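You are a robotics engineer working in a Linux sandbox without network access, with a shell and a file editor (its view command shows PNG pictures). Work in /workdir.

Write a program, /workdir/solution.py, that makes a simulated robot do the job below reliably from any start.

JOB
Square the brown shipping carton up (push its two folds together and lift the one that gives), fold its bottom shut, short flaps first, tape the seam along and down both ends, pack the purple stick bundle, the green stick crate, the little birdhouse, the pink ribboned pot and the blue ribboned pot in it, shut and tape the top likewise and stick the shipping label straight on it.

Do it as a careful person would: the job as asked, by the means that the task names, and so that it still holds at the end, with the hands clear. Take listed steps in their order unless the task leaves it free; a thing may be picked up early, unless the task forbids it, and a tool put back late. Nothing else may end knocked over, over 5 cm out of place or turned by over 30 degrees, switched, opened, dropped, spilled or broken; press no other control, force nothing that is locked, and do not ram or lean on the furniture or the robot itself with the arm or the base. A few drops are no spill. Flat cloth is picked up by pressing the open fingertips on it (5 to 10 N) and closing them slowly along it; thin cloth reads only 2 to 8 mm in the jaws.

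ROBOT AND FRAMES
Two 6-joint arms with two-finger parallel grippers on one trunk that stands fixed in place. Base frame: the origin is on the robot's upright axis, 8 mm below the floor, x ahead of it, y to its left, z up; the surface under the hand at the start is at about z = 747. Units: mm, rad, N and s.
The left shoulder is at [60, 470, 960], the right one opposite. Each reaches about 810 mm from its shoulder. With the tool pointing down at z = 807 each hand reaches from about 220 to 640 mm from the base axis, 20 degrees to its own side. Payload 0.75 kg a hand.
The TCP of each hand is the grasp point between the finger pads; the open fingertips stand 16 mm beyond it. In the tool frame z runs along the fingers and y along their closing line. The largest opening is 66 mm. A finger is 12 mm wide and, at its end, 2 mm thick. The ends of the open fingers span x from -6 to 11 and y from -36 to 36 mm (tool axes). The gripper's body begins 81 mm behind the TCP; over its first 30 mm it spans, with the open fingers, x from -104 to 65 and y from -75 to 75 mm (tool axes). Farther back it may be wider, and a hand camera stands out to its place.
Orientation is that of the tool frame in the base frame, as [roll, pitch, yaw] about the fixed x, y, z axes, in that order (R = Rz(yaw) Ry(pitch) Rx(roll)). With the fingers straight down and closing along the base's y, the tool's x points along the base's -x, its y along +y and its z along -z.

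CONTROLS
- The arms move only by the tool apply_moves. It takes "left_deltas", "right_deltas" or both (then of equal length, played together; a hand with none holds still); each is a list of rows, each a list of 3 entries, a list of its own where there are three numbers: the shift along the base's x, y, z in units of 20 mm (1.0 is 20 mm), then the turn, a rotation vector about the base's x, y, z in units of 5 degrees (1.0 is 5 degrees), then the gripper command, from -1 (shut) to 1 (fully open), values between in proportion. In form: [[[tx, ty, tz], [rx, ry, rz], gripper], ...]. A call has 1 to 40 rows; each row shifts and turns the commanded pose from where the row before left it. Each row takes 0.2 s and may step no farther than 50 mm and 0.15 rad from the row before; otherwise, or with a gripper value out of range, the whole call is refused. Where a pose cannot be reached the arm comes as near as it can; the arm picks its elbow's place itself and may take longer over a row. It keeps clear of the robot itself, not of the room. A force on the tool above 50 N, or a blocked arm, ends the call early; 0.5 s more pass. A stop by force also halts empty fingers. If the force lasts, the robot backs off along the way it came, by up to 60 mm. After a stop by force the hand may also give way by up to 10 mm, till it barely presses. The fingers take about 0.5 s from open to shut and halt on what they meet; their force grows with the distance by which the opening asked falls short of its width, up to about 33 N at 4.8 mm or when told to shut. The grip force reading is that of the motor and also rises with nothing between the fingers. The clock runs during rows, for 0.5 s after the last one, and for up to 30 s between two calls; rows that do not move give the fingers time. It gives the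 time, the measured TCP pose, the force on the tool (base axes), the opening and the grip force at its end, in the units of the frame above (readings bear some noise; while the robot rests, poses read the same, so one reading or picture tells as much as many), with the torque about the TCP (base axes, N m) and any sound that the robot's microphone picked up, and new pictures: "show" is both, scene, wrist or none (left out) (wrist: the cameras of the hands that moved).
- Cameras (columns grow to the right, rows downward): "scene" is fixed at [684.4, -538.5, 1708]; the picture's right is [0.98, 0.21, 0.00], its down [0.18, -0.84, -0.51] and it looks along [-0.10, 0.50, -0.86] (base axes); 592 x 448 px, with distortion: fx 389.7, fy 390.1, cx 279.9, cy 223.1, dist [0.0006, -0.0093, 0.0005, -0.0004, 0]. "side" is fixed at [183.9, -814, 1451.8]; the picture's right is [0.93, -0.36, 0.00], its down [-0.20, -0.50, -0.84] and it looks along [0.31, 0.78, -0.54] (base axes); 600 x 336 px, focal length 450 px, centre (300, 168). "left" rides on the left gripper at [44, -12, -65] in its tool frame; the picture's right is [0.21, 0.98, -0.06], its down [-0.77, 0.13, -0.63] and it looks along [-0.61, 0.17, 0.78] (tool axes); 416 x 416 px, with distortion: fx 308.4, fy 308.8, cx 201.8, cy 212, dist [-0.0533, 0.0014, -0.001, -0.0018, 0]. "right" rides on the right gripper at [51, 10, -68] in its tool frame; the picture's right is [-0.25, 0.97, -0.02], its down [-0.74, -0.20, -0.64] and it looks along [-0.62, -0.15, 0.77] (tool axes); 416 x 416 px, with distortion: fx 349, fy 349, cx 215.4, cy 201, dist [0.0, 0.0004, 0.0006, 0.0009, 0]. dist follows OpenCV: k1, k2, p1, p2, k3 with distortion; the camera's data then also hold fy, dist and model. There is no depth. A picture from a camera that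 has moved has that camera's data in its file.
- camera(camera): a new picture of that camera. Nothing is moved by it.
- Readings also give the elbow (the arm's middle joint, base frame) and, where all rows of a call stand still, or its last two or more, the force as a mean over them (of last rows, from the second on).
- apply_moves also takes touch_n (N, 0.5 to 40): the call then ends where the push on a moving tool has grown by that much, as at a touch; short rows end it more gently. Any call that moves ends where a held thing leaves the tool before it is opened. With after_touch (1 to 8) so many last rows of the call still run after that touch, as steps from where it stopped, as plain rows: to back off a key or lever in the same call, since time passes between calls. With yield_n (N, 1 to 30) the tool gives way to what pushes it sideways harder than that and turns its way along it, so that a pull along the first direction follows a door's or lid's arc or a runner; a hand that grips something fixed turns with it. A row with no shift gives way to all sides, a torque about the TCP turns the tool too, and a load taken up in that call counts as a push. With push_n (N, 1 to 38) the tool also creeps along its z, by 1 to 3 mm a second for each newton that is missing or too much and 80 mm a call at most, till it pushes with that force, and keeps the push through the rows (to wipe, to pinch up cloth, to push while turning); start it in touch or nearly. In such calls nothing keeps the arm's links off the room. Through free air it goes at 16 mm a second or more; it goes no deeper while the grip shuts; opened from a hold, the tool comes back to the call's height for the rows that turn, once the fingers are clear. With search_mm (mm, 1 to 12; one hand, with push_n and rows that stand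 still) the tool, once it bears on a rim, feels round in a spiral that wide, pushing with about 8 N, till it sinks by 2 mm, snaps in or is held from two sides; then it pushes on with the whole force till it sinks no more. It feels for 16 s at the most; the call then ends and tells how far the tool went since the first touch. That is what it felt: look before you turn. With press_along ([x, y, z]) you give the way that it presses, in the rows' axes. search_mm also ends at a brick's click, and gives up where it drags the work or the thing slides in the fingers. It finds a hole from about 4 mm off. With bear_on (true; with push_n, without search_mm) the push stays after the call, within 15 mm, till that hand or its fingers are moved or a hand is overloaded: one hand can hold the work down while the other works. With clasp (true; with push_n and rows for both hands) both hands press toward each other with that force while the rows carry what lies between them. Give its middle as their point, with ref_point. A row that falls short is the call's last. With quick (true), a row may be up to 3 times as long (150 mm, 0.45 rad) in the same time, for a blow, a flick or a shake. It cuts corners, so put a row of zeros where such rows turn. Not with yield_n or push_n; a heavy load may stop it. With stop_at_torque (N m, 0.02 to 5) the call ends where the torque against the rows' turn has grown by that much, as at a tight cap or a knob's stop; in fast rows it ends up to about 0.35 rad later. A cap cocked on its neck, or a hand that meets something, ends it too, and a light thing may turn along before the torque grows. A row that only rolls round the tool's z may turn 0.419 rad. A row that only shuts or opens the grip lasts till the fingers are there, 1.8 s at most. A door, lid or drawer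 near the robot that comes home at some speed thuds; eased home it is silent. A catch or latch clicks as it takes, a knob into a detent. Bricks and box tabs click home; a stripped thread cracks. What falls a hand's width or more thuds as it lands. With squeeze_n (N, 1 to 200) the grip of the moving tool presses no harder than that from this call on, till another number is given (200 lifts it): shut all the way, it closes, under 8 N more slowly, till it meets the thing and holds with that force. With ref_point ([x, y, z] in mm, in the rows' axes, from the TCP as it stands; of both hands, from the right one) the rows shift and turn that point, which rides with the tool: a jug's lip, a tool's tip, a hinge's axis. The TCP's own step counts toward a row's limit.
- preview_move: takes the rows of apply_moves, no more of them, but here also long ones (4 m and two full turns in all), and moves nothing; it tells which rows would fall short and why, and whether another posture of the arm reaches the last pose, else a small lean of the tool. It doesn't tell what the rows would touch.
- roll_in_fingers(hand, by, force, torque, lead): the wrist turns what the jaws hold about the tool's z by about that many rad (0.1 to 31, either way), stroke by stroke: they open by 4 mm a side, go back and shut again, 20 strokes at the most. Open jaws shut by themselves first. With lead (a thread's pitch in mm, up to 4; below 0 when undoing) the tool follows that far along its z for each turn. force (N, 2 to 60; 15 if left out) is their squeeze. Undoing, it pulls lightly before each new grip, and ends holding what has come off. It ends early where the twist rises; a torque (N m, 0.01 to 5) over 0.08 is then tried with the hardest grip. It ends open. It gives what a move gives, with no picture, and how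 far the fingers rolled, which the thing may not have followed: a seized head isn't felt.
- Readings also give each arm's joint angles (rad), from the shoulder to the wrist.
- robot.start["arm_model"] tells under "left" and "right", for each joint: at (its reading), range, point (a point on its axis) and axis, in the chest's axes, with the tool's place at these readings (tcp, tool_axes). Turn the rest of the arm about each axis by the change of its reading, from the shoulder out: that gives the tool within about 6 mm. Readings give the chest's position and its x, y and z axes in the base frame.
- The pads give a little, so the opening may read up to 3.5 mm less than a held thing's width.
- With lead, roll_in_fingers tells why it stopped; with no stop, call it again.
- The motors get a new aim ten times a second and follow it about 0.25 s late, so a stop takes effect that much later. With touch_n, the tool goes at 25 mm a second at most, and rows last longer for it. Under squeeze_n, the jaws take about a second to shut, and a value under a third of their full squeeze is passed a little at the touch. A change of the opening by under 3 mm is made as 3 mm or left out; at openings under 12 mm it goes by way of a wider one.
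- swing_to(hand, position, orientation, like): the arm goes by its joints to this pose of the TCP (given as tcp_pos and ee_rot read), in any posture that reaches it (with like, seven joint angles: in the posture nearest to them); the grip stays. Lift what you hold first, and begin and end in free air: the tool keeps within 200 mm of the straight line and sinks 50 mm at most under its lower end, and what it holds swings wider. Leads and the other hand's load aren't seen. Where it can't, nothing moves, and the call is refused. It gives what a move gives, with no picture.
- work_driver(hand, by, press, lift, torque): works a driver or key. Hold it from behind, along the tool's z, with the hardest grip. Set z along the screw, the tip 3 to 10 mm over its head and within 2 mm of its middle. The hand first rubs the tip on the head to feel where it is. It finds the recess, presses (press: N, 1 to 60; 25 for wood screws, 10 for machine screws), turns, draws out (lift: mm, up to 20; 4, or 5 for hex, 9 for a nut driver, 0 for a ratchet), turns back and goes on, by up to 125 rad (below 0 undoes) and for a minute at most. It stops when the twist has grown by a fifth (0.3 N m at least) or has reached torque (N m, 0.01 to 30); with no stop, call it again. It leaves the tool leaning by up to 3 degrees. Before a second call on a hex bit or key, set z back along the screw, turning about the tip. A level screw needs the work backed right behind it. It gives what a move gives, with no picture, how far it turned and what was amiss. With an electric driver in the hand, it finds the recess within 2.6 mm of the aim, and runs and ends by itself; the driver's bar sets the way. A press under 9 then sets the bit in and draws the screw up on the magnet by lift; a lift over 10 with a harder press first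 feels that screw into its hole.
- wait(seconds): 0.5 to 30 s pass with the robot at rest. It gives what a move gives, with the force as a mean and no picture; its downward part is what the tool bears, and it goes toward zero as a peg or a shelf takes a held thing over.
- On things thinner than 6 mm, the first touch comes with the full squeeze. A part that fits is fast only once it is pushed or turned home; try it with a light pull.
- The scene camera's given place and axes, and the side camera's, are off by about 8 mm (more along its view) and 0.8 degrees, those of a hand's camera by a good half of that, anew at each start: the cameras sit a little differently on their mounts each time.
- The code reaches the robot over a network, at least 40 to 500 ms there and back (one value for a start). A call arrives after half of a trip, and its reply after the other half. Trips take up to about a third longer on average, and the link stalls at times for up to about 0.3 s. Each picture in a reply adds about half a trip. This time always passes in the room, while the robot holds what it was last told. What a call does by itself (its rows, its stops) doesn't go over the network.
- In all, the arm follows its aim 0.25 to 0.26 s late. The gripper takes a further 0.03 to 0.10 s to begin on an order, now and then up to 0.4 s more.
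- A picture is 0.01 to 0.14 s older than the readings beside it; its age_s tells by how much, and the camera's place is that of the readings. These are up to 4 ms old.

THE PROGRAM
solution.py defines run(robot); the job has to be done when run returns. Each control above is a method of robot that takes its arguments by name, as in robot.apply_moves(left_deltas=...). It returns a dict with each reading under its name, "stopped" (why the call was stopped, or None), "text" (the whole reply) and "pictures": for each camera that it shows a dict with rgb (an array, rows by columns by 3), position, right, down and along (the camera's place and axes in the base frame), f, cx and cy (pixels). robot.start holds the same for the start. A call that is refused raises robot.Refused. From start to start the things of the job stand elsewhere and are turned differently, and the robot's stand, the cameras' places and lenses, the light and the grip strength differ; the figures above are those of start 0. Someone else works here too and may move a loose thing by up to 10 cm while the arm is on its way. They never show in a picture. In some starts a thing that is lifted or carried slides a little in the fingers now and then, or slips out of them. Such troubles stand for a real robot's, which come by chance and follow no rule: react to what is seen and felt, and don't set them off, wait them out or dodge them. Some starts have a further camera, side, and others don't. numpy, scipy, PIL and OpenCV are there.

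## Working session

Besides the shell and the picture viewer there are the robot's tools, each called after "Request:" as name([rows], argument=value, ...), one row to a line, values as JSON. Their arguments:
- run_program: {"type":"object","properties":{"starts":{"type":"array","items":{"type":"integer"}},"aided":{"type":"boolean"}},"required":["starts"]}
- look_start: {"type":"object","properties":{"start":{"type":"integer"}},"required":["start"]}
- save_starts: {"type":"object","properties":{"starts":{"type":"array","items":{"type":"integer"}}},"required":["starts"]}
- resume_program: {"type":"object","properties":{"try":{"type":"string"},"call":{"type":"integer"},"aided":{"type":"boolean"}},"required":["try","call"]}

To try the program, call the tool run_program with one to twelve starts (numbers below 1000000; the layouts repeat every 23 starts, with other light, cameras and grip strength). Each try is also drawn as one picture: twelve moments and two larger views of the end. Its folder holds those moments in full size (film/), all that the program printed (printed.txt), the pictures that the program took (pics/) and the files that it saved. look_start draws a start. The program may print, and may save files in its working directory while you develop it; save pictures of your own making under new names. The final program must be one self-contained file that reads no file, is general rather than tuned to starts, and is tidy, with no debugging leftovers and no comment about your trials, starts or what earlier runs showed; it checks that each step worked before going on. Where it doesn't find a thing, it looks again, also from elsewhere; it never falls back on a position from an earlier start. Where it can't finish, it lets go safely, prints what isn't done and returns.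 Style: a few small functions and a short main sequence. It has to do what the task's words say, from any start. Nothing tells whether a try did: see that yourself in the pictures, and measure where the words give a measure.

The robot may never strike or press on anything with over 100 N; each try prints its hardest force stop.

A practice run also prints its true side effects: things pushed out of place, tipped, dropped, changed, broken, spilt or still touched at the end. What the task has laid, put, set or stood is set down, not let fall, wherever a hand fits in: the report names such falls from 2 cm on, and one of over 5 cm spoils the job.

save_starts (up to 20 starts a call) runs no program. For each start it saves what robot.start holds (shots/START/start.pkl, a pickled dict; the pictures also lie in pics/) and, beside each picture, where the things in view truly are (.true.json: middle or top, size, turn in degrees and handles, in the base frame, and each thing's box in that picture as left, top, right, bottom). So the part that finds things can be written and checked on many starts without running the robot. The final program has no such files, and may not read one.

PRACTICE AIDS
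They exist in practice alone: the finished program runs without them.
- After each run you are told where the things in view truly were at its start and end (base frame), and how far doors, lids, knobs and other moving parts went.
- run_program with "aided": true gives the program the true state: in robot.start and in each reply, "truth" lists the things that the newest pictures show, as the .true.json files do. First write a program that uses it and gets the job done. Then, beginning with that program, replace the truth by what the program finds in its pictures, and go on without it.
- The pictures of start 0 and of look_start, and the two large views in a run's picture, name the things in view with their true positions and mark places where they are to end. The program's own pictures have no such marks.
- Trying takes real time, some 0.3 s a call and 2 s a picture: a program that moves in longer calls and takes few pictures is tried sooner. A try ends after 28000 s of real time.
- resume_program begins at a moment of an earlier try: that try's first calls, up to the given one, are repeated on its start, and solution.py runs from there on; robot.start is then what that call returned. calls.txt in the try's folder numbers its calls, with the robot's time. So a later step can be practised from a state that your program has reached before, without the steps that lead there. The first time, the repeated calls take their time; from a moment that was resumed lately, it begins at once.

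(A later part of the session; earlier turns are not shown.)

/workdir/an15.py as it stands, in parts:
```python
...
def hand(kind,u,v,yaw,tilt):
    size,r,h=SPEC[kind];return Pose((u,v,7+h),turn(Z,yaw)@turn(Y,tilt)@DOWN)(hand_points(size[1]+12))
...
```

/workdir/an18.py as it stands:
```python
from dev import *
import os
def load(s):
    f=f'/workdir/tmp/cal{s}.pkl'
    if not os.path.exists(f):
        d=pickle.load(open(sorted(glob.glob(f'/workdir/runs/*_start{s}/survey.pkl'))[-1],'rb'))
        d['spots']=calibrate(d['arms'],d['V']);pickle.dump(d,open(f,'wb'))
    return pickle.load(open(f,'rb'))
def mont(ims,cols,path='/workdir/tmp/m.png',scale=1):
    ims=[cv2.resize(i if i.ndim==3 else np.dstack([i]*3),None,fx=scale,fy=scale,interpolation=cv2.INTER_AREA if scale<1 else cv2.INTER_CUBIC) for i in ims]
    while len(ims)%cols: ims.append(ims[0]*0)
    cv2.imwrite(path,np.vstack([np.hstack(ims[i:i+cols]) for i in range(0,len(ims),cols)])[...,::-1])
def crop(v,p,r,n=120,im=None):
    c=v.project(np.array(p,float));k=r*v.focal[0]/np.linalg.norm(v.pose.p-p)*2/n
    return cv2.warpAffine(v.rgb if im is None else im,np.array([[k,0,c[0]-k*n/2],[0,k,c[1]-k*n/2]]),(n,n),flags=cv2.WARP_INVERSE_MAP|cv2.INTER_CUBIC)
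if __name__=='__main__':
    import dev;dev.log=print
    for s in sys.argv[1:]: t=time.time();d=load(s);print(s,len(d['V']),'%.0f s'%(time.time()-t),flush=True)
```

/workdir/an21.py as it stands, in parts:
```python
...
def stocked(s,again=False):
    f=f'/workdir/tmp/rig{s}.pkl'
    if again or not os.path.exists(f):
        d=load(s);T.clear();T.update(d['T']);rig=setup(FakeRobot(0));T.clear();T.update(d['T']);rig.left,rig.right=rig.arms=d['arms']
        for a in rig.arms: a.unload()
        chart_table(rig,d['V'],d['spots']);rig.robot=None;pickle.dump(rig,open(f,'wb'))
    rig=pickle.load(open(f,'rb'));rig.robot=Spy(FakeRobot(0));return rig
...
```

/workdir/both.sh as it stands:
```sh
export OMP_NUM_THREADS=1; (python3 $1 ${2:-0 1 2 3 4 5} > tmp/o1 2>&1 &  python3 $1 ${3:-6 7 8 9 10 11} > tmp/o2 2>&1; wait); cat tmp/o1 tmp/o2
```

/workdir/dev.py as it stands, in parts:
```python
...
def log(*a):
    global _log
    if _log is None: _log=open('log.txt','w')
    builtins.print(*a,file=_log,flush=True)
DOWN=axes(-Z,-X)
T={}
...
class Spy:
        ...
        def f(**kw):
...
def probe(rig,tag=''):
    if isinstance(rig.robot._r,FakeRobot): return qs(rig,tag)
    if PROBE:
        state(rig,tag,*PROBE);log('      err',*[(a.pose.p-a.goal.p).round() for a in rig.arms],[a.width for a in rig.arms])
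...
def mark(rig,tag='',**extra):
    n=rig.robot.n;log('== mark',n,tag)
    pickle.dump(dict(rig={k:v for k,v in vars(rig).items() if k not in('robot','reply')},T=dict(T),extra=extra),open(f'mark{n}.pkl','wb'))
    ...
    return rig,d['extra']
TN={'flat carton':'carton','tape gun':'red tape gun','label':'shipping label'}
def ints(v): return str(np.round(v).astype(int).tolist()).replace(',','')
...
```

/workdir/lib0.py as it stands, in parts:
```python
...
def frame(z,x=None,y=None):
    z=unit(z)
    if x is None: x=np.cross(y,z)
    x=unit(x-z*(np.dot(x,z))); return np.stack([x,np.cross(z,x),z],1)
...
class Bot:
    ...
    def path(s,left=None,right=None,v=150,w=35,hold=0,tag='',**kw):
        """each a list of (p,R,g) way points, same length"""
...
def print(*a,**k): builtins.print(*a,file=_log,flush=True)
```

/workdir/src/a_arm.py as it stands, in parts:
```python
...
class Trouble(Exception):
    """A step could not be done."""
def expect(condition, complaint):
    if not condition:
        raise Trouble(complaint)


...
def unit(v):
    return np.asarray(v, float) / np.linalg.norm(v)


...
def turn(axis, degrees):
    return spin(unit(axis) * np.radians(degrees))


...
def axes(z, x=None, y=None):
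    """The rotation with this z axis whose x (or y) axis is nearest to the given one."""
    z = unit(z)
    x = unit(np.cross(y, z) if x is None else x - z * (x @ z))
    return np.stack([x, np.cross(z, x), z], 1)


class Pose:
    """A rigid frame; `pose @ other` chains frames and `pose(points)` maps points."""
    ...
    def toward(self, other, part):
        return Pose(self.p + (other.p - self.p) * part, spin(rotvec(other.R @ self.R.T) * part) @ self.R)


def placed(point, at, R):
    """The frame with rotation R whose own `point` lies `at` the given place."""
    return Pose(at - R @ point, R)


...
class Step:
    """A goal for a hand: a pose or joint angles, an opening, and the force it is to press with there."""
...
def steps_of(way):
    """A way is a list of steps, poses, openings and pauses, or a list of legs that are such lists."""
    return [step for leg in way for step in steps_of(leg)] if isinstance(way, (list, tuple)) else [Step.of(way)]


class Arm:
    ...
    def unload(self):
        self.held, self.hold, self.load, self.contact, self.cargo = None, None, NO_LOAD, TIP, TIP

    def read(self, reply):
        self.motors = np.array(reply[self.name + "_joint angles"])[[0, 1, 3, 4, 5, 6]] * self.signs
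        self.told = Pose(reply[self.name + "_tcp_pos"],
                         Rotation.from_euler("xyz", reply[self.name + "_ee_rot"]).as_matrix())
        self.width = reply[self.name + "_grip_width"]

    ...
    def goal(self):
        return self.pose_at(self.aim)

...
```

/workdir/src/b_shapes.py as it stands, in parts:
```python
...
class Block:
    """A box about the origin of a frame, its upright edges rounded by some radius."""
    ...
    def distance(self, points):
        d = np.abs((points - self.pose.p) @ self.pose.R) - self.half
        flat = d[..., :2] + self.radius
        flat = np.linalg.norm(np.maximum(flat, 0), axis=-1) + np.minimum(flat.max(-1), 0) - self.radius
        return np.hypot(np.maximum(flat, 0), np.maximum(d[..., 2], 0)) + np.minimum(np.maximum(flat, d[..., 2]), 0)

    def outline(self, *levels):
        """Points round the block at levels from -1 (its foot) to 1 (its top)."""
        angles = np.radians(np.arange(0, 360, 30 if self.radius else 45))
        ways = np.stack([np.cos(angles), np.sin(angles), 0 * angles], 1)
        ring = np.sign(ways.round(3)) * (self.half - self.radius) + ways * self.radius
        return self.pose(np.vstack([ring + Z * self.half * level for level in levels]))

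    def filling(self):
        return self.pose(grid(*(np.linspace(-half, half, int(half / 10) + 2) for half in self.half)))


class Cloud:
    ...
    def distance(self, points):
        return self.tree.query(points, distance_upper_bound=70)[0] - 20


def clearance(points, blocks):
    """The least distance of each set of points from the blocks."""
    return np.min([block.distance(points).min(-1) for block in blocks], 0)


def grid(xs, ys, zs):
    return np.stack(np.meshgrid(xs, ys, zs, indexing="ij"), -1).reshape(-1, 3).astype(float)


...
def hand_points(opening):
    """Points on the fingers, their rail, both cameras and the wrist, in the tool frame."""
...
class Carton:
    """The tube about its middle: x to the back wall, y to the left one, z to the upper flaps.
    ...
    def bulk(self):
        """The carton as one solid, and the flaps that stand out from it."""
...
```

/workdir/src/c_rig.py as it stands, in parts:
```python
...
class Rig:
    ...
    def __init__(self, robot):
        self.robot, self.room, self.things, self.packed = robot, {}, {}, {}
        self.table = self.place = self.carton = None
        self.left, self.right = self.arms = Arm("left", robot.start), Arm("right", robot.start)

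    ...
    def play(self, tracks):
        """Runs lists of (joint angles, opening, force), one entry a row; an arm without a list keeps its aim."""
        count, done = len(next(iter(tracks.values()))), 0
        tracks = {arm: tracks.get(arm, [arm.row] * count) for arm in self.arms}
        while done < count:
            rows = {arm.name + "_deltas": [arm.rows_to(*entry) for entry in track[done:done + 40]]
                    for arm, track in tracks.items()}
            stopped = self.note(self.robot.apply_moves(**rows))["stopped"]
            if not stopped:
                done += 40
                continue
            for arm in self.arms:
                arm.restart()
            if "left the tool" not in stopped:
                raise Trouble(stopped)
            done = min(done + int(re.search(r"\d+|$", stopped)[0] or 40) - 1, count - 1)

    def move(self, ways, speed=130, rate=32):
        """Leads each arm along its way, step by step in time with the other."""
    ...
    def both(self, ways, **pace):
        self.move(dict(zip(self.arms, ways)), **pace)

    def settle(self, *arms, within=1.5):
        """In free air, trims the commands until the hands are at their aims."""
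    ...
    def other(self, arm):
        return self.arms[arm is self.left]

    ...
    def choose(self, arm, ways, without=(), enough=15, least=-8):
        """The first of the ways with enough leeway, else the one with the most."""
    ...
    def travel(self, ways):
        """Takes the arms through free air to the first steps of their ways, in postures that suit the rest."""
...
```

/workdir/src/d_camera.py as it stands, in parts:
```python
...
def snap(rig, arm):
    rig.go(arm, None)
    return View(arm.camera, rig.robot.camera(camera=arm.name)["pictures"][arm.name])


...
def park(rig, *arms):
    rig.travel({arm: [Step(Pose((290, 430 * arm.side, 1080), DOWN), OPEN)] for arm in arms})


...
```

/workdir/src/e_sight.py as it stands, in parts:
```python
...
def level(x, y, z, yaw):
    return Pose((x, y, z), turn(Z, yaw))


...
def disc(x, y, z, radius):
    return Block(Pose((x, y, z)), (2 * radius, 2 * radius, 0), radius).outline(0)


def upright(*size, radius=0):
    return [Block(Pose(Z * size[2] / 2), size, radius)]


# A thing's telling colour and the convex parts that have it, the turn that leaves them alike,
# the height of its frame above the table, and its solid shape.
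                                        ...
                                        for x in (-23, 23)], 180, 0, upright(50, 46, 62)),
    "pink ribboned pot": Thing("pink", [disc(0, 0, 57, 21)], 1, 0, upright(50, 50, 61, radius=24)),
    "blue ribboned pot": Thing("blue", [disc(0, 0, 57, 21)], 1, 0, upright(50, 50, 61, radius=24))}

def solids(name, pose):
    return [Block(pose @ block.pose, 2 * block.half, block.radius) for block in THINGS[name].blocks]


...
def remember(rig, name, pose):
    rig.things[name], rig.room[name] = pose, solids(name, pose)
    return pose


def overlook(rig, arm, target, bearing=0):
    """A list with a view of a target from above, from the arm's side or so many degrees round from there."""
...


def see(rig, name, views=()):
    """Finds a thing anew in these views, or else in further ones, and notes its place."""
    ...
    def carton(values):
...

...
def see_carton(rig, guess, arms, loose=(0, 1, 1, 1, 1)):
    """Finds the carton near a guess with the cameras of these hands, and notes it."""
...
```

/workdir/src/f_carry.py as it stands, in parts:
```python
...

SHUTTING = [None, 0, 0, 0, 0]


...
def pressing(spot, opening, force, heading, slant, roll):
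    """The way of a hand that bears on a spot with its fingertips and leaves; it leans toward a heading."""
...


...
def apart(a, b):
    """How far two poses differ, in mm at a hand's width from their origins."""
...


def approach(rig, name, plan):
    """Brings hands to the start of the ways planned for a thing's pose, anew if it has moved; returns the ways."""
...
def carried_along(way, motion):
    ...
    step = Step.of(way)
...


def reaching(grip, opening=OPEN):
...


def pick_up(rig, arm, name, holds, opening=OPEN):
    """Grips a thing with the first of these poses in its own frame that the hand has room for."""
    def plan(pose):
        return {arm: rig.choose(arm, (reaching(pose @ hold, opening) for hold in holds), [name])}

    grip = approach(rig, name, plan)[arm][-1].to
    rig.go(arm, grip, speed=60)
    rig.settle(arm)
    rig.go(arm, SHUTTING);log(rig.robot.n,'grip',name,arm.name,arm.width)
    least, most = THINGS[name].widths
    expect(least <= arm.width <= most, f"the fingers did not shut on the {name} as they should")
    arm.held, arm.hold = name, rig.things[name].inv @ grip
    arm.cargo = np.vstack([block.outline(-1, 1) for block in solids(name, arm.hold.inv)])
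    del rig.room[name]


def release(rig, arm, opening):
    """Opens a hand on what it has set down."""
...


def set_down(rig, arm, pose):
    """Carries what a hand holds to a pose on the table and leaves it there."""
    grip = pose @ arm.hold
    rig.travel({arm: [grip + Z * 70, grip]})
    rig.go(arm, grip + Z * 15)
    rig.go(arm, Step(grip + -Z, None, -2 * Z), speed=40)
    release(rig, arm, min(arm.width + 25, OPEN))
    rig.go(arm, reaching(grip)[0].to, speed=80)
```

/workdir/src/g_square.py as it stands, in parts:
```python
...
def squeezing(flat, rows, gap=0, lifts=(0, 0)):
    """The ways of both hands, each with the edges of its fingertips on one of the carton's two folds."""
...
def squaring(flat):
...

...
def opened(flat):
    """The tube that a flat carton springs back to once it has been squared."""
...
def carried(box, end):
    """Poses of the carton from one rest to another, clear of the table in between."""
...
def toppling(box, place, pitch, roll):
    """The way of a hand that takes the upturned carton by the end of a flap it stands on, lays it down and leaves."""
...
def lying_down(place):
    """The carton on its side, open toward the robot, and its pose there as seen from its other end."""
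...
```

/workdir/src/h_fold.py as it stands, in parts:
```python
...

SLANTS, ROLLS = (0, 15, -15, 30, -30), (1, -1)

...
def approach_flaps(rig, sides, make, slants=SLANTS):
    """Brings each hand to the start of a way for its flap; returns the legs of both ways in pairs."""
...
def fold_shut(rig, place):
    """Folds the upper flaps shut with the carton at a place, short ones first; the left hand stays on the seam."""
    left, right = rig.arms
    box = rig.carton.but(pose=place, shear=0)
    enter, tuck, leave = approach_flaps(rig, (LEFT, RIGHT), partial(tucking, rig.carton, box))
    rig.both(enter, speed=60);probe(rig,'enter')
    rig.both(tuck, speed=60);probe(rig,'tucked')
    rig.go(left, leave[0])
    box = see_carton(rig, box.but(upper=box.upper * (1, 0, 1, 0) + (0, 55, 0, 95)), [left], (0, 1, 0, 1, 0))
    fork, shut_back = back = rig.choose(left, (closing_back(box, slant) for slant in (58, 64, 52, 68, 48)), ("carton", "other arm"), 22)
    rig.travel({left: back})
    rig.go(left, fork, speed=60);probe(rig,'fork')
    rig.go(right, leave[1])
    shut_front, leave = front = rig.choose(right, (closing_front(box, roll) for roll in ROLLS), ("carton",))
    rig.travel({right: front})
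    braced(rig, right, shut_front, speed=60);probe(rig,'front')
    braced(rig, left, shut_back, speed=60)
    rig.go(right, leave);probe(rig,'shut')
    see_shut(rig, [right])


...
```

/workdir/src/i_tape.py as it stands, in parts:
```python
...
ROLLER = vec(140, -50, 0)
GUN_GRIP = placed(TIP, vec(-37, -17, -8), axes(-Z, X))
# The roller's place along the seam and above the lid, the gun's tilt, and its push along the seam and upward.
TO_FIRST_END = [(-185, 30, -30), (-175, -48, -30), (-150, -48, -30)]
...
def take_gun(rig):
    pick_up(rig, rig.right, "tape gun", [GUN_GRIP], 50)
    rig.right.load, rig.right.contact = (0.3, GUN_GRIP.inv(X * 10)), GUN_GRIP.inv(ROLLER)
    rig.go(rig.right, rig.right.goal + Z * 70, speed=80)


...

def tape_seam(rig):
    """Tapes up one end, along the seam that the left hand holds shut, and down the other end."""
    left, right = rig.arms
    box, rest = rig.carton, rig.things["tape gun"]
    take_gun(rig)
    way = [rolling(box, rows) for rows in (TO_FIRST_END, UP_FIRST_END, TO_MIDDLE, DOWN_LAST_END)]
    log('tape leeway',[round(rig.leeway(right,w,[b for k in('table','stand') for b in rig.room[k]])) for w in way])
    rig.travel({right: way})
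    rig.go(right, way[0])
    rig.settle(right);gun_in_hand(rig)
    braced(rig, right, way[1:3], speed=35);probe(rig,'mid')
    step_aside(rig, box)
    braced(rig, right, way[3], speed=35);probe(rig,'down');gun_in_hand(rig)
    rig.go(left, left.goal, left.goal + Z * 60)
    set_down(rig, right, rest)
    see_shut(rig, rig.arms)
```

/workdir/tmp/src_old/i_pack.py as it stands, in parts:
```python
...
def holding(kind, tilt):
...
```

View /workdir/tmp/m.png

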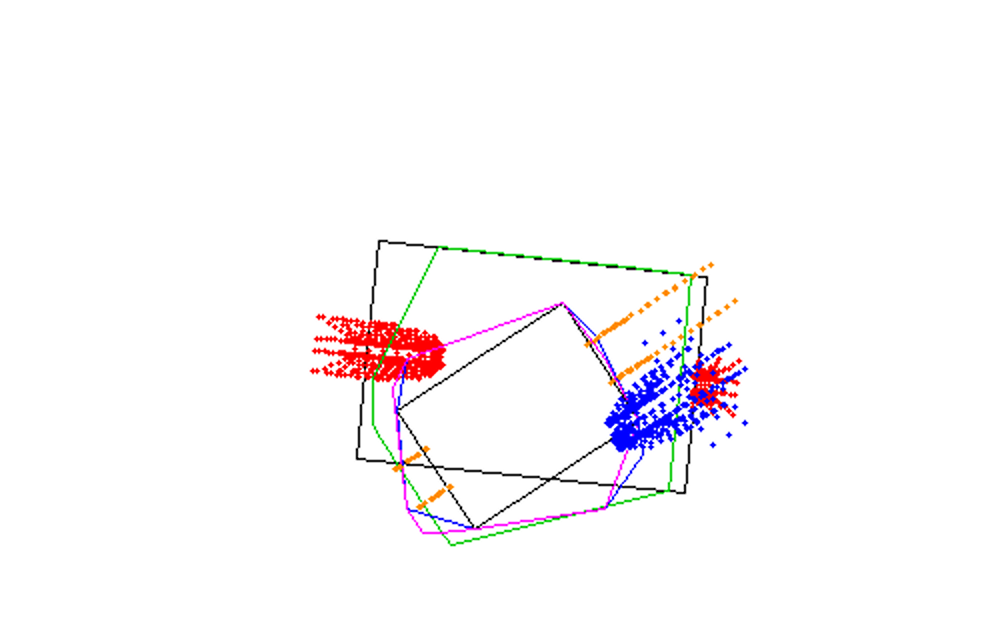

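```bash
cd /workdir && cat > src/j_pack.py <<'E'


# ---------------------------------------------------------------- packing

Berth = namedtuple("Berth", "arm tilt pose room points")
FLOOR, SPREAD = -RIM + CARD / 2, -38


def berths(rig, box, name, gone):
    """Where in the carton a good could be set down, by which arm and with which tilt of the hand."""
    block, found = THINGS[name].blocks[0], []
    spots = grid(np.linspace(-48, 48, 9), np.linspace(-84, 84, 15), (FLOOR,))
    lining = box.but(pose=Pose()).lining()
    for arm, tilt in product(rig.arms, TILTS):
        leeway = access(rig, arm, name, rig.things[name], tilt, rig.blocks(arm, (name, "other arm", *gone))) + 7
        grip = holding(name, tilt)
        shape = np.vstack([block.outline(-0.5), grip(hand_points(2 * block.half[1] + 12))])
        lowest = shape[np.argsort(shape[:, 2])[:70]]
        for R in [turn(Z, yaw) for yaw in range(0, 360, 15)] if leeway > 2 else ():
            wrists = box.pose(spots + R @ grip(-Z * HAND)) + Z * 100 - arm.mount
            room = np.minimum((REACH - np.linalg.norm(wrists, axis=1)) * 0.7, leeway)
            room = np.minimum(room, clearance(spots[:, None] + shape @ R.T, lining))
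            found += [Berth(arm, tilt, Pose(spots[k], R), room[k], spots[k] + lowest @ R.T)
                      for k in np.flatnonzero(room > 2)]
    return found


def arranged(options, placed_last, gap, chance):
    """A berth for each good in turn such that all keep this gap, or None."""
    left = {}
    for name, spots in options.items():
        room = clearance(np.array([spot.points for spot in spots]), placed_last) if placed_last else [gap] * len(spots)
        left[name] = [spot for spot, space in zip(spots, room) if min(space, spot.room) >= gap]
        if not left[name]:
            return None
    if not left:
        return {}
    name = next(iter(left))
    spots = left.pop(name)
    for k in chance.permutation(len(spots))[:3 + len(left)]:
        rest = arranged(left, solids(name, spots[k].pose), gap, chance)
        if rest is not None:
            return {name: spots[k], **rest}
    return None


def stowage(rig, box):
    """The roomiest berths for the goods on the table, beside those that are packed."""
    names = [name for name in GOODS if name not in rig.packed]
    options = {name: berths(rig, box, name, names[:k]) for k, name in enumerate(names)}
    packed = [block for item in rig.packed.items() for block in solids(*item)]
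    for gap in np.arange(12, 1, -0.5) if all(options.values()) else ():
        plan = arranged(options, packed, gap, np.random.default_rng(int(2 * gap)))
        if plan is not None:
            log('stowage',gap,*[f'{b.arm.name[0]}{b.tilt}{ints([*b.pose.p[:2],b.pose.yaw])}' for b in plan.values()])
            return plan
    raise Trouble("the goods find no room in the carton")


def stow(rig, name, berth):
    arm = berth.arm
    pick_up(rig, arm, name, holds(name, berth.tilt))
    rig.go(arm, arm.goal + Z * 70, speed=80)
    down = rig.carton.pose @ berth.pose @ holding(name, berth.tilt)
    above = down + Z * 185 + 40 * unit((arm.mount - down.p) * (X + Y))
    rig.travel({arm: [above, down + Z * 100, down]})
    rig.go(arm, down + Z * 100)
    rig.settle(arm)
    rig.packed[name] = rig.carton.pose.inv @ lower(rig, arm, down, 12)
    rig.go(arm, down + Z * 100, above, speed=80);stowed_log(rig,arm,name)


def spread_flaps(rig):
    """Bends the flaps outward, out of the hands' way."""
    for sides, slants in (((LEFT, RIGHT), SLANTS), ((BACK, FRONT), (38, 45))):
        box = rig.carton
        if box.upper[list(sides)].max() > SPREAD + 15:
            for leg in approach_flaps(rig, sides, partial(spreading, box), slants):
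                rig.both(leg, speed=70)
            park(rig, *rig.arms)
            see_carton(rig, box.but(upper=np.where(np.isin(range(4), sides), SPREAD, box.upper)), rig.arms)


def pack(rig):
    spread_flaps(rig)
    for name, berth in stowage(rig, rig.carton).items():
        park(rig, rig.other(berth.arm))
        stow(rig, name, berth)
        see_carton(rig, rig.carton, rig.arms)


def gather_flaps(rig):
    """Stands the long flaps up again."""
    box = rig.carton
    if box.upper[[BACK, FRONT]].min() < -22:
        for leg in approach_flaps(rig, (BACK, FRONT), partial(gathering, box), (35, 45)):
            rig.both(leg, speed=70)
        park(rig, *rig.arms)
        see_carton(rig, box.but(upper=box.upper * (0, 1, 0, 1) - (10, 0, 10, 0)), rig.arms)
E
cat > src/k_label.py <<'E'


# ---------------------------------------------------------------- the label

PEELING = [(-5, 0, 8), (-20, 0, 20), (-45, 0, 40), (-70, 0, 120)]
LAYING = [(14, 0, 90), (14, 0, 55), (7, 0, 35), (3, 0, 20), (1, 0, 7)]


def label_hold(heading, pitch):
    """A hand that pinches the label's free end, about its middle; x leads to the other end."""
    R = turn(Z, heading) @ turn(Y, pitch) @ axes(X, x=Y)
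    return placed(TIP, vec(-43, -np.clip(heading / 2, -24, 24), 0), R)


def dab(rig, spot, along, slants):
    """Presses the left fingertips on the label; returns the way off it."""
    way = rig.choose(rig.left, (pressing(spot(X * along), 40, 8, spot.yaw, *style) for style in product(slants, ROLLS)),
                     ("carton", "other arm"))
    rig.travel({rig.left: way})
    rig.go(rig.left, way[0], speed=50)
    return way[1]


def stick_label(rig):
    """Lays the label along the front flap with the right hand and presses it down with the left."""
    left, right = rig.arms
    park(rig, left)
    spot = rig.carton.pose @ level(-44, 0, LID, 90)
    pick_up(rig, right, "label", [label_hold(0, pitch) for pitch in (35, 28, 20)], 24)
    feeder = remember(rig, "label", rig.things["label"])
    right.cargo = grid((-38, 38), (-20, 20), (16, 116))
    rig.go(right, [right.goal + feeder.R @ shift for shift in PEELING], speed=40)
    laying = [spot @ (label_hold(0, 20) + shift) for shift in LAYING]
    rig.travel({right: laying})
    rig.go(right, laying, speed=40);probe(rig,'laid')
    right.unload()
    rig.go(left, dab(rig, spot, 38, (30, 15)))
    lift = dab(rig, spot, 0, (30, 15))
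    rig.go(right, Step(right.goal + Z * 3, 9), None, None, right.goal + spot.R @ (-30, 0, 5), speed=30)
    rig.go(right, right.goal + spot.R @ (-60, 0, 45))
    park(rig, right)
    rig.go(left, lift)
    rig.go(left, dab(rig, spot, -38, (45, 55, 30)))
    remember(rig, "label", spot)
    del rig.room["label"]
    see(rig, "label")
E
cat > src/l_clear.py <<'E'


# ---------------------------------------------------------------- making room

SQUARING_SPOTS = grid((430, 450, 465), range(-40, 121, 20), (-12, -6, 0))


def swept(rig, ways, blocks=()):
    """The points low over the table that hands on these ways and these blocks take up."""
    points = np.vstack([step.to(hand_points(30)) for step in steps_of(ways) if step.to] + [block.filling() for block in blocks])
    return points[points[:, 2] < rig.place.p[2] + 80]


def passage(box, end):
    return [box.but(pose=pose).bulk()[0] for pose in carried(box, end)]


def squaring_space(rig, flat):
    return swept(rig, squaring(flat), solids("flat carton", flat) + passage(opened(flat), rig.place + Z * FLAP_END))


def turning_space(rig):
    upturned, (lying, toppled) = Carton(rig.place + Z * FLAP_END, upper=SHUT), lying_down(rig.place)
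    gun_path = Block(rig.place @ Pose((0, -50, 60)), (60, 480, 40))
    return swept(rig, toppling(upturned, toppled, 35, -1), [gun_path, *passage(upturned, toppled), *passage(lying, rig.place + Z * LID)])


def handy(rig, name, pose):
    """Tells whether a good could be fetched from a pose in its turn, with the open carton at its place."""
    before = list(GOODS)[:list(GOODS).index(name) + 1]
    blocks = rig.blocks(rig.left, ("flat carton", "other arm", *before)) + Carton(rig.place + Z * LID, 0, [SPREAD] * 4, SHUT).bulk()
    return any(access(rig, arm, name, pose, tilt, blocks) > 6 for tilt, arm in product(TILTS[:5], rig.arms))


def in_the_way(rig, space):
    return [name for name in (*GOODS, "tape gun") if clearance(space, rig.room[name]) < 12]


def free_spots(rig, name, near, space):
    """Poses for a thing on the table, the nearest first, clear of a space and of all other things."""
    others = rig.blocks(rig.left, (name, "table", "other arm"))
    shifts = np.arange(-400, 401, 20)
    for *shift, yaw in sorted(grid(shifts, shifts, range(-90, 91, 15)), key=np.linalg.norm):
        pose = level(*near.p + (*shift, 0), near.yaw + yaw)
        blocks = solids(name, pose)
        if (rig.table.distance(blocks[0].outline(0)).max() < -10
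                and clearance(np.vstack([block.filling() for block in blocks]), others) > (30 if name in GOODS else 8)
                and clearance(space, blocks) > 20 and (name not in GOODS or handy(rig, name, pose))):
            yield pose


def put_aside(rig, name, space):
    """Moves a thing to the nearest free spot; tells whether a hand could do that."""
    def roomy(arm, pose, hold):
        return rig.leeway(arm, reaching(pose @ hold), rig.blocks(arm, (name, "other arm"))) > 1

    grips = [(arm, hold) for tilt, arm in product(TILTS, rig.arms) for hold in holds(name, tilt) if roomy(arm, rig.things[name], hold)]
    for spot in free_spots(rig, name, rig.things[name], space) if grips else ():
        for arm in rig.arms:
            fitting = [hold for hand, hold in grips if hand is arm and roomy(arm, spot, hold)]
            if fitting:
                log('aside',name,arm.name,ints(rig.things[name].p[:2]),'to',ints(spot.p[:2]),round(spot.yaw-rig.things[name].yaw))
                pick_up(rig, arm, name, fitting)
                rig.go(arm, arm.goal + Z * 70, speed=80)
                set_down(rig, arm, spot)
                park(rig, arm)
                return True
    return False


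def make_room(rig):
    """Moves aside what is in the way or hard to fetch; returns the pose for squaring the carton."""
    def bother(flat):
        return 150 * len(in_the_way(rig, squaring_space(rig, flat))) + apart(flat, rig.things["flat carton"])

    flat = min((level(x, y, rig.place.p[2], yaw) for x, y, yaw in SQUARING_SPOTS), key=bother);log('flat to',ints(flat.p),flat.yaw)
    first = squaring_space(rig, flat)
    space = np.vstack([first, turning_space(rig)])
    for _ in range(12):
        awkward = in_the_way(rig, first) + [name for name in GOODS
                                            if name in in_the_way(rig, space) or not handy(rig, name, rig.things[name])]
        if not awkward:
            return flat
        nearest = sorted([*GOODS, "tape gun"], key=lambda name: min(np.linalg.norm(rig.things[name].p - rig.things[other].p) for other in awkward))
        expect(any(put_aside(rig, name, space) for name in nearest), "nothing can be moved aside")
    raise Trouble("the table is too crowded")


def slide_flat(rig, goal):
    """Draws the flat carton over the table to a pose, with both hands bearing on it."""
    def drawing(arm, flat, slant, roll):
        spot = flat((30, 130 * arm.side - 85, 2 * CARD))
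        bear, lift = pressing(spot, 50, 7, 120 * arm.side, slant, roll)
        motions = [flat.toward(goal, part) @ flat.inv for part in (0.5, 1)]
        return [bear, [carried_along(bear[-1], motion) for motion in motions], carried_along(lift, motions[-1])]

    def plan(flat):
        return {arm: rig.choose(arm, (drawing(arm, flat, *style) for style in product((0, 15, 30), ROLLS)),
                                ("flat carton", "table", "other arm")) for arm in rig.arms}

    for _ in range(4):
        if apart(rig.things["flat carton"], goal) < 12:
            return
        rig.move(approach(rig, "flat carton", plan), speed=50)
        see(rig, "flat carton", [view for arm in rig.arms for view in overlook(rig, arm, goal((0, 100 * arm.side - 85, 0)))])
    raise Trouble("the flat carton does not slide")
E
cat > src/m_main.py <<'E'


# ---------------------------------------------------------------- the job

def prepare(rig):
    slide_flat(rig, make_room(rig))


def seal_bottom(rig):
    fold_shut(rig, rig.place + Z * FLAP_END)
    tape_seam(rig, next(free_spots(rig, "tape gun", rig.gun_home, turning_space(rig))))


def seal_top(rig):
    gather_flaps(rig)
    fold_shut(rig, rig.place + Z * LID)
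    tape_seam(rig, rig.gun_home)


JOB = [("finding the things", take_stock), ("making room", prepare), ("squaring the carton", square_up),
       ("standing it up", stand_up), ("shutting and taping its bottom", seal_bottom), ("turning it over", turn_over),
       ("packing it", pack), ("shutting and taping its top", seal_top), ("sticking the label on", stick_label)]
E
python3 - <<'E'
def sub(p,*pairs):
    s=open(p).read()
    for a,b in zip(pairs[::2],pairs[1::2]):
        assert s.count(a)==1,(p,a,s.count(a));s=s.replace(a,b)
    open(p,'w').write(s)
open('/workdir/ed.py','w').write('''import glob
def sub(p,*pairs):
    p=(glob.glob('/workdir/src/'+p+'*') or ['/workdir/'+p])[0];s=open(p).read()
    for a,b in zip(pairs[::2],pairs[1::2]):
        assert s.count(a)==1,(p,a,s.count(a));s=s.replace(a,b)
    open(p,'w').write(s)
def put(p,name,text):
    """replaces a top-level def"""
    import re
    p=(glob.glob('/workdir/src/'+p+'*') or ['/workdir/'+p])[0];s=open(p).read()
    m=re.search(r'^def '+name+r'\\(.*?(?=\\n+\\S|\\n*\\Z)',s,re.S|re.M);assert m,name
    s=s[:m.start()]+text.strip('\\n')+s[m.end():] if text else s[:m.start()].rstrip('\\n')+s[m.end():]
    open(p,'w').write(s)
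''')
from ed import *
put('f_','release','''
def lower(rig, arm, grip, wider):
    """Sets down what a hand holds and opens the fingers by so much; returns where the thing then stands."""
    name, pose = arm.held, grip @ arm.hold.inv
    rig.go(arm, grip + Z * 15, speed=80)
    rig.go(arm, Step(grip + -Z, None, -2 * Z), speed=40)
    arm.unload()
    rig.go(arm, Step(grip, min(arm.width + wider, OPEN)), None, None)
    return remember(rig, name, pose)
''')
sub('f_','''    rig.go(arm, grip + Z * 15)
    rig.go(arm, Step(grip + -Z, None, -2 * Z), speed=40)
    release(rig, arm, min(arm.width + 25, OPEN))
''','''    lower(rig, arm, grip, 25)
''','SHUTTING = [None, 0, 0, 0, 0]\n','''SHUTTING, ROLLS, TILTS = [None, 0, 0, 0, 0], (1, -1), (0, 15, -15, 30, -30, 42, -42, 52, -52)
# The height at which each good is held, and the turn after which it can be held alike.
GOODS = {"purple stick bundle": (21, 180), "green stick crate": (27, 180), "little birdhouse": (42, 90),
         "pink ribboned pot": (48, 20), "blue ribboned pot": (48, 20)}
GUN_GRIP = placed(TIP, vec(-37, -17, -8), axes(-Z, X))
''','def pick_up(','''def holding(name, tilt):
    return Pose(Z * (GOODS[name][0] - abs(tilt) / 7), turn(Y, tilt) @ DOWN)


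def holds(name, tilt):
    """The poses of a hand on a thing, in the thing's frame."""
    if name not in GOODS:
        return [GUN_GRIP] * (tilt == 0)
    return [Pose(R=turn(Z, angle)) @ holding(name, tilt) for angle in range(0, 360, GOODS[name][1])]


def access(rig, arm, name, pose, tilt, blocks):
    return max(rig.leeway(arm, reaching(pose @ hold), blocks) for hold in holds(name, tilt))


def pick_up(''','name, holds, opening=OPEN','name, grips, opening=OPEN','for hold in holds), [name]','for hold in grips), [name]',
'''    del rig.room[name]
''','''    arm.load = THINGS[name].kg, arm.hold.inv(X * 10)
    del rig.room[name]
''')
sub('h_','SLANTS, ROLLS = (0, 15, -15, 30, -30), (1, -1)','SLANTS = (0, 15, -15, 30, -30)')
sub('i_','GUN_GRIP = placed(TIP, vec(-37, -17, -8), axes(-Z, X))\n','','rig.right.load, rig.right.contact = (0.3, GUN_GRIP.inv(X * 10)), GUN_GRIP.inv(ROLLER)','rig.right.contact = GUN_GRIP.inv(ROLLER)','def tape_seam(rig):','def tape_seam(rig, rest):','box, rest = rig.carton, rig.things["tape gun"]','box = rig.carton')
s=open('src/e_sight.py').read()
a=s.index("# A thing's telling");b=s.index('def solids')
s=s[:a]+'''# A thing's telling colour and the convex parts that have it, the turn that leaves them alike, its solid shape,
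# the least and most width in the fingers, the height of its frame above the table, and its weight.
Thing = namedtuple("Thing", "colour parts symmetry blocks widths height kg", defaults=(None, 0, 0.03))
THINGS = {
    "flat carton": Thing("brown", [np.vstack([grid(span, (cut - 289.5, -50), (1, 13)), grid(span, (119.5 - cut,), (1, 7))])
                                   for span, cut in (((-47, 47), 0), ((-134, 134), 4))], 180,
                         [Block(Pose((0, -85, 6)), (272, 412, 12))]),
    "tape gun": Thing("red or pink", [disc(36, 8.5, 24, 37.4), grid((-151, -25), (-28, -8), (-12, 12))], 360,
                      [Block(Pose((36, 8.5, 0)), (110, 110, 56), 55), Block(Pose((-88, -18, 0)), (126, 24, 30)),
                       Block(level(112, -33, 0, -32), (92, 36, 56), 12)], (16, 28), 29, 0.3),
    "label": Thing("white", [grid((-57, 57), (-38, 38), (0,))], 180, [Block(Pose((35, 0, -38)), (110, 110, 76))], (-1, 3), 75),
    "purple stick bundle": Thing("purple", [grid((13 * end, 55 * end), (-15, 15), (1, 23)) for end in (1, -1)], 180,
                                 upright(112, 30, 24), (20, 36)),
    "green stick crate": Thing("green", [grid((x, 36), (y, 22), (4, 31)) * (end, end, 1) for x, y in ((-36, 13), (27, -22))
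                                         for end in (1, -1)], 180, upright(74, 48, 32), (40, 54)),
    "little birdhouse": Thing("green", [np.vstack([grid((0,), (-23, 23), (62,)), grid((x,), (-23, 23), (42,))])
                                        for x in (-23, 23)], 180, upright(50, 48, 62), (30, 56)),
    "pink ribboned pot": Thing("pink", [disc(0, 0, 57, 21)], 1, upright(50, 50, 61, radius=24), (40, 55)),
    "blue ribboned pot": Thing("blue", [disc(0, 0, 57, 21)], 1, upright(50, 50, 61, radius=24), (40, 55))}


'''+s[b:]
s+='''    rig.place, rig.gun_home = level(380, -28, height, 33), rig.things["tape gun"]
'''
open('src/e_sight.py','w').write(s)
sub('c_','self.table = self.place = self.carton = None','self.table = self.place = self.carton = self.gun_home = None',
'''if "left the tool" not in stopped:''','''if "left the tool" not in stopped or any(arm.held and f"{arm.name} hand" in stopped for arm in self.arms):''')
open('dev.py','a').write('''def fake(rig): return isinstance(rig.robot._r,FakeRobot)
def gun_in_hand(rig):
    if fake(rig) or 'gauge' not in T: return
    rig.robot.camera(camera='right');g=T['red tape gun'];P=(rig.right.pose@GUN_GRIP.inv).inv;c,h=P(np.array([g['centre'],g['handles'][0]])+T['gauge']['g']);d=c-h
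    log('      gun',g['n']==rig.robot.n,'centre',ints(c),'dip %.0f swing %.0f'%(np.degrees(np.arctan2(d[2],d[0])),np.degrees(np.arctan2(d[1],d[0]))-10.4))
def stowed_log(rig,arm,name):
    if fake(rig) or 'gauge' not in T: return
    rig.robot.camera(camera=arm.name);t=T[name];log('   stowed',t['n']==rig.robot.n,ints(t['centre']+T['gauge']['g']-rig.things[name].p),'tilt',t.get('tilt'))
def job(rig,first=0,last=99):
    for k,(what,step) in list(enumerate(JOB))[first:last]:
        t=time.time();step(rig);mark(rig,f'{k} {what} %.0fs clock %.0f'%(time.time()-t,rig.robot.last['clock']))
def blind():
    """dry runs: kinematics only, things are where they are thought to be"""
    g=globals()
    def note(self,reply):
        self.reply=reply
        for a in self.arms: a.motors=a.aim.copy();a.width=a.grip or 25
        return reply
    def swing(self,arm): arm.sure=True
    Rig.note=note;Rig.swing=swing;g['snap']=lambda rig,arm:None;g['probe']=lambda *a:0;g['see']=lambda rig,name,views=():rig.things[name]
    g['fit_carton']=lambda v,b,l:(b,1);g['carton_log']=lambda rig,a,b,f,v:log('   views',len(v))
    for k in THINGS: THINGS[k]=THINGS[k]._replace(widths=(-1,99))
''')
E
cat > an25.py <<'E'
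from an21 import *
blind()
for s in sys.argv[1:]:
    rig=stocked(s);rig.place,rig.gun_home=level(380,-28,rig.table.pose.p[2],33),rig.things['tape gun']
    o=[];dev.log=lambda *a:o.append(' '.join(map(str,a))) if 'grip' not in a[1:2] else 0
    dev.break_open=lambda rig,flat,h:rig.both(squeezing(flat,BREAKING)) or True
    def prep(rig):
        g=make_room(rig);sv=dev.overlook;dev.overlook=lambda *a:(remember(rig,'flat carton',g),sv(*a))[1];slide_flat(rig,g);dev.overlook=sv
    for what,step in [('prep',prep)]+JOB[2:int(os.environ.get('N',99))]:
        t=time.time()
        try: step(rig);o.append('<%s %.0f>'%(step.__name__,time.time()-t))
        except Trouble as e: o.append('TROUBLE %s %s'%(e,[l.name+str(l.lineno) for l in traceback.extract_tb(e.__traceback__)][1:]));break
    print(s,'; '.join(o).replace('   views ','v').replace(' ribboned','').replace(' stick',''),flush=True)
E
time sh both.sh an25.py 1 0
```

```text
1 flat to [465 40 750] -6.000000000000001; aside blue pot left [353 227] to [353 227] 0; aside blue pot left [353 227] to [353 227] 0; aside blue pot left [353 227] to [353 227] 0; aside blue pot left [353 227] to [353 227] 0; aside blue pot left [353 227] to [353 227] 0; aside blue pot left [353 227] to [353 227] 0; aside blue pot left [353 227] to [353 227] 0; aside blue pot left [353 227] to [353 227] 0; aside blue pot left [353 227] to [353 227] 0; aside blue pot left [353 227] to [353 227] 0; aside blue pot left [353 227] to [353 227] 0; aside blue pot left [353 227] to [353 227] 0; TROUBLE the table is too crowded ['prep8', 'make_room86']
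0 flat to [465 80 751] -12.0; aside little birdhouse left [655 259] to [635 259] 0; aside blue pot left [728 280] to [728 320] 0; aside pink pot left [431 325] to [431 345] 0; aside pink pot left [431 345] to [431 345] 0; aside pink pot left [431 345] to [431 345] 0; aside pink pot left [431 345] to [431 345] 0; aside pink pot left [431 345] to [431 345] 0; aside pink pot left [431 345] to [431 345] 0; aside pink pot left [431 345] to [431 345] 0; aside pink pot left [431 345] to [431 345] 0; aside pink pot left [431 345] to [431 345] 0; aside pink pot left [431 345] to [431 345] 0; TROUBLE the table is too crowded ['prep8', 'make_room86']
real	1m41.668s
user	2m40.193s
sys	0m0.201s
```

```bash
cd /workdir && cat > an26.py <<'E'
from an21 import *
for s in sys.argv[1:]:
    rig=stocked(s);rig.place=level(380,-28,rig.table.pose.p[2],33);o=s+' '
    for k,name in enumerate(GOODS):
        B=rig.blocks(rig.left,("flat carton","other arm",*list(GOODS)[:k+1]))+Carton(rig.place+Z*LID,0,[SPREAD]*4,SHUT).bulk();B0=rig.blocks(rig.left,(name,'other arm'))
        p=rig.things[name];f=lambda B,T:'%.0f%s%d'%max((max(access(rig,a,name,p,t,B),-99)-abs(t)/100,a.name[0],t) for a in rig.arms for t in T)
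        o+=f'| {name[:2]}{ints(p.p[:2])} {f(B,TILTS[:5])} {f(B,TILTS[5:])} now {f(B0,TILTS)} '
    print(o)
E
sh both.sh an26.py
```

```text
0 | pu[515 298] 5l0 -1l42 now 5l0 | gr[339 280] 11l0 5l42 now 11l0 | li[655 259] 7l30 10l-52 now 10l-52 | pi[431 325] 30l0 26l42 now 30l0 | bl[728 280] 0l-30 17l-52 now -0l30 
1 | pu[375 329] 5l0 -1l-42 now 5l0 | gr[583 211] 10l0 -0l42 now 10l0 | li[484 337] 26l0 20l42 now 26l0 | pi[643 301] 27l30 26l42 now 27l30 | bl[353 227] 29l15 26l-42 now 30l0 
2 | pu[250 453] 5l0 -6l-42 now 5l0 | gr[447 302] 11l0 4l-42 now 11l0 | li[379 403] 23l15 20l-42 now 22l0 | pi[432 452] 30l0 26l42 now 29l15 | bl[526 441] 30l0 26l42 now 30l0 
3 | pu[474 262] 5l0 -1l42 now 5l0 | gr[325 312] 11l0 5l42 now 11l0 | li[617 61] -99r0 -8l42 now -8l42 | pi[581 408] 30l0 26l-42 now 30l0 | bl[620 169] 27l30 26l42 now 27l30 
4 | pu[441 185] 2l15 -1l42 now 5l0 | gr[402 299] 11l0 5l42 now 11l0 | li[547 166] 15l0 10l52 now 23l-15 | pi[664 176] 11l-30 19l-52 now 11l-30 | bl[556 294] 30l0 26l42 now 30l0 
5 | pu[635 140] -99r0 -99r42 now -99r0 | gr[348 308] 11l0 5l-42 now 11l0 | li[642 312] 21l30 20l-42 now 21l30 | pi[446 263] 30l0 26l42 now 30l0 | bl[407 406] 30l0 26l42 now 30l0 
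6 | pu[379 43] -81l15 -78r-52 now 4l0 | gr[489 112] -15l0 -47l42 now 11l0 | li[605 24] -99r0 -40l-52 now -15l52 | pi[622 178] 26l-30 26l-42 now 26l-30 | bl[613 -210] 27r30 26r42 now 27r-30 
7 | pu[339 266] 5l0 -1l42 now 5l0 | gr[443 284] 8l0 4l42 now 8l0 | li[621 350] 19l15 -2l-42 now 19l15 | pi[548 374] 30l0 26l42 now 30l0 | bl[420 373] 30l0 26l42 now 30l0 
8 | pu[357 220] 2l15 -1l-42 now 5l0 | gr[577 157] -99r0 -99r42 now -99r0 | li[522 292] 26l0 20l42 now 26l0 | pi[514 182] 29l15 26l42 now 25l0 | bl[290 123] -7l30 16l52 now 30l0 
9 | pu[650 -132] -10r-30 -17r42 now -1r42 | gr[445 120] -4l30 5l42 now 11l0 | li[478 276] 26l0 20l42 now 26l0 | pi[344 117] -9l-30 -1l52 now 30l0 | bl[618 174] 27l30 26l42 now 27l-30 
10 | pu[342 352] 5l0 -1l42 now 5l0 | gr[496 273] 11l0 -11l42 now 11l0 | li[402 249] 26l0 20l42 now 26l0 | pi[662 341] 27l30 26l42 now 27l30 | bl[321 211] 27l30 26l42 now 26l42 
11 | pu[638 389] 5l0 -1l42 now 5l0 | gr[300 444] 11l0 5l42 now 11l0 | li[461 474] 26l0 20l42 now 26l0 | pi[504 383] 30l0 26l42 now 30l0 | bl[676 178] 7l-30 17l-52 now 17l-52 
```

```bash
cd /workdir && python3 - <<'E'
from ed import *
put('f_','reaching','''
def reaching(name, grip):
    return [Step(grip @ Pose(-Z * 55) + Z * 25, min(THINGS[name].widths[1] + 20, OPEN)), Step(grip)]
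''')
put('f_','holds','''
def holds(name, tilt, skew=0):
    """The poses of a hand on a thing, in the thing's frame; it may be askew as far as the open jaws allow."""
    if name not in GOODS:
        return [GUN_GRIP] * (tilt == skew == 0)
    step, width = GOODS[name][1], 2 * THINGS[name].blocks[0].half[1]
    fits = abs(skew) <= min(OPEN - width, step / 2)
    return [Pose(R=turn(Z, angle + skew)) @ holding(name, tilt) for angle in range(0, 360, step) if fits]
''')
sub('f_','arm, reaching(pose @ hold), blocks','arm, reaching(name, pose @ hold), blocks','name, grips, opening=OPEN','name, grips','reaching(pose @ hold, opening)','reaching(name, pose @ hold)',
'    grip = pose @ arm.hold\n','    name, grip = arm.held, pose @ arm.hold\n','    rig.go(arm, reaching(grip)[0].to, speed=80)\n','    rig.go(arm, reaching(name, grip)[0].to, speed=80)\n    see(rig, name, [snap(rig, arm)])\n')
sub('e_','(20, 36)','(20, 42)')
sub('i_','[GUN_GRIP], 50)','[GUN_GRIP])')
sub('k_','(35, 28, 20)], 24)','(35, 28, 20)])')
sub('l_','[SPREAD] * 4','[SPREAD - 12] * 4','blocks) > 6 for','blocks) > 1 for','reaching(pose @ hold), rig.blocks(arm, (name, "other arm"))) > 1','reaching(name, pose @ hold), rig.blocks(arm, (name, "other arm"))) > -2',
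'''    grips = [(arm, hold) for tilt, arm in product(TILTS, rig.arms) for hold in holds(name, tilt) if roomy(arm, rig.things[name], hold)]
''','''    grips = [(arm, hold) for skew, tilt, arm in product((0, 15, -15, 30, -30), TILTS, rig.arms)
             for hold in holds(name, tilt, skew) if roomy(arm, rig.things[name], hold)]
''','''        nearest = sorted([*GOODS, "tape gun"], key=lambda name: min(np.linalg.norm(rig.things[name].p - rig.things[other].p) for other in awkward))
        expect(any(put_aside(rig, name, space) for name in nearest), "nothing can be moved aside")
''','''        if not any(put_aside(rig, name, space) for name in awkward):
            space = np.vstack([space, Block(rig.things[awkward[0]], (130, 130, 60)).filling()])
''','''        awkward = in_the_way(rig, first) + [name for name in GOODS
                                            if name in in_the_way(rig, space) or not handy(rig, name, rig.things[name])]
''','''        awkward = [name for name in GOODS if name in in_the_way(rig, space) or not handy(rig, name, rig.things[name])]
        awkward = awkward or in_the_way(rig, first)
''')
E
time N=2 sh both.sh an25.py | sed 's/aside //g' | cut -c1-700
```

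```text
0 flat to [465 80 751] -12.0; blue pot left [728 280] to [728 320] 0; <prep 1>
1 flat to [465 40 750] -6.000000000000001; <prep 1>
2 flat to [430 80 736] 0.0; tape gun right [436 -189] to [316 -349] 45; <prep 6>
3 flat to [430 40 751] 0.0; little birdhouse left [617 61] to [617 261] 0; tape gun right [439 -306] to [459 -366] -15; <prep 3>
4 flat to [450 -40 733] -6.000000000000001; TROUBLE the table is too crowded ['prep8', 'make_room87']
5 flat to [430 100 731] 0.0; purple bundle left [635 140] to [615 220] 45; pink pot left [446 263] to [506 323] 0; <prep 3>
6 flat to [430 -40 733] 0.0; purple bundle left [379 43] to [459 183] 0; green crate left [489 112] to [349 212] 60; TROUBLE the table is too crowded ['prep8', 'make_room87']
7 flat to [430 60 728] 0.0; tape gun right [480 -296] to [460 -356] -15; <prep 1>
8 flat to [465 -40 743] -12.0; blue pot left [290 123] to [250 183] 15; pink pot left [514 182] to [474 222] -15; green crate left [577 157] to [617 277] 0; tape gun right [471 -362] to [471 -422] -15; <prep 5>
9 flat to [430 -40 734] 0.0; purple bundle right [650 -132] to [630 -412] 60; green crate left [445 120] to [465 180] -30; pink pot left [344 117] to [344 197] 0; <prep 8>
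10 flat to [465 40 744] -12.0; <prep 1>
11 flat to [465 120 739] 0.0; TROUBLE the table is too crowded ['prep8', 'make_room87']
real	3m46.990s
user	4m0.388s
sys	0m0.821s
```

```bash
cd /workdir && python3 - <<'E'
from ed import *
put('l_','turning_space','''
def turning_space(rig):
    upturned, (lying, toppled) = Carton(rig.place + Z * FLAP_END, upper=SHUT), lying_down(rig.place)
    return swept(rig, toppling(upturned, toppled, 35, -1), passage(upturned, toppled) + passage(lying, rig.place + Z * LID))
''')
put('l_','make_room','''
def make_room(rig):
    """Moves aside what is in the way or hard to fetch; returns the pose for squaring the carton."""
    def bother(flat):
        moves = sum(1 if name in GOODS else 2.5 for name in in_the_way(rig, squaring_space(rig, flat)))
        return 150 * moves + apart(flat, rig.things["flat carton"])

    flat = min((level(x, y, rig.place.p[2], yaw) for x, y, yaw in SQUARING_SPOTS), key=bother);log('flat to',ints(flat.p),round(flat.yaw))
    gun_path = Block(rig.place @ Pose((0, -50, 60)), (60, 480, 40))
    space = np.vstack([squaring_space(rig, flat), turning_space(rig), gun_path.filling()])
    if "tape gun" in in_the_way(rig, squaring_space(rig, flat)):
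        expect(put_aside(rig, "tape gun", squaring_space(rig, flat)), "the tape gun is in the way")
    for _ in range(9):
        awkward = [name for name in GOODS if name in in_the_way(rig, space) or not handy(rig, name, rig.things[name])]
        if not awkward:
            return flat
        if not any(put_aside(rig, name, space) for name in awkward):
            space = np.vstack([space, Block(rig.things[awkward[0]], (130, 130, 60)).filling()]);log('stuck',awkward)
    raise Trouble("the table is too crowded")
''')
E
cat > tmp/t.py <<'E'
import sys;sys.path.insert(0,'/workdir')
from an21 import *
rig=stocked(6);name='little birdhouse';p=rig.things[name];print(p.p,p.yaw)
for a in rig.arms:
  for t in (42,-42,52,-52,60,-60):
    print(a.name,t,[[ '%.0f'%max(-99,max(rig.leeway(a,reaching(name,p@h),B) for h in holds(name,t,k))) for k in(0,15,-15)] for B in(rig.room['table'],rig.blocks(a,(name,'other arm')))])
E
python3 tmp/t.py;  N=2 sh both.sh an25.py "4 2 8" "11 3 7"| sed 's/aside //g' | cut -c1-400
```

```text
[605.2  24.1 733.1] -89.40158169395706
left 42 [['-99', '-99', '-3'], ['-99', '-99', '-3']]
left -42 [['-99', '-99', '-3'], ['-99', '-99', '-3']]
left 52 [['-15', '-8', '1'], ['-15', '-8', '-0']]
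left -52 [['-15', '-8', '1'], ['-15', '-8', '1']]
left 60 [['-14', '-11', '-11'], ['-14', '-11', '-11']]
left -60 [['-14', '-8', '1'], ['-14', '-8', '1']]
right 42 [['-99', '-99', '-99'], ['-99', '-99', '-99']]
right -42 [['-99', '-99', '-99'], ['-99', '-99', '-99']]
right 52 [['-99', '-99', '-99'], ['-99', '-99', '-99']]
right -52 [['-99', '-99', '-99'], ['-99', '-99', '-99']]
right 60 [['-99', '-99', '-99'], ['-99', '-99', '-99']]
right -60 [['-99', '-99', '-99'], ['-99', '-99', '-99']]
4 flat to [450 20 733] -12; purple bundle left [441 185] to [441 225] 60; little birdhouse left [547 166] to [587 206] 0; <prep 2>
2 flat to [430 80 736] 0; tape gun right [436 -189] to [336 -289] 75; <prep 3>
8 flat to [465 20 743] -12; pink pot left [514 182] to [614 262] 0; green crate left [577 157] to [597 177] 90; blue pot left [290 123] to [250 183] 15; <prep 4>
11 flat to [465 120 739] 0; tape gun right [435 -253] to [435 -313] -45; <prep 1>
3 flat to [430 100 751] 0; purple bundle left [474 262] to [474 302] -15; little birdhouse left [617 61] to [617 261] 0; <prep 3>
7 flat to [430 80 728] -6; purple bundle left [339 266] to [319 286] 15; <prep 2>
```

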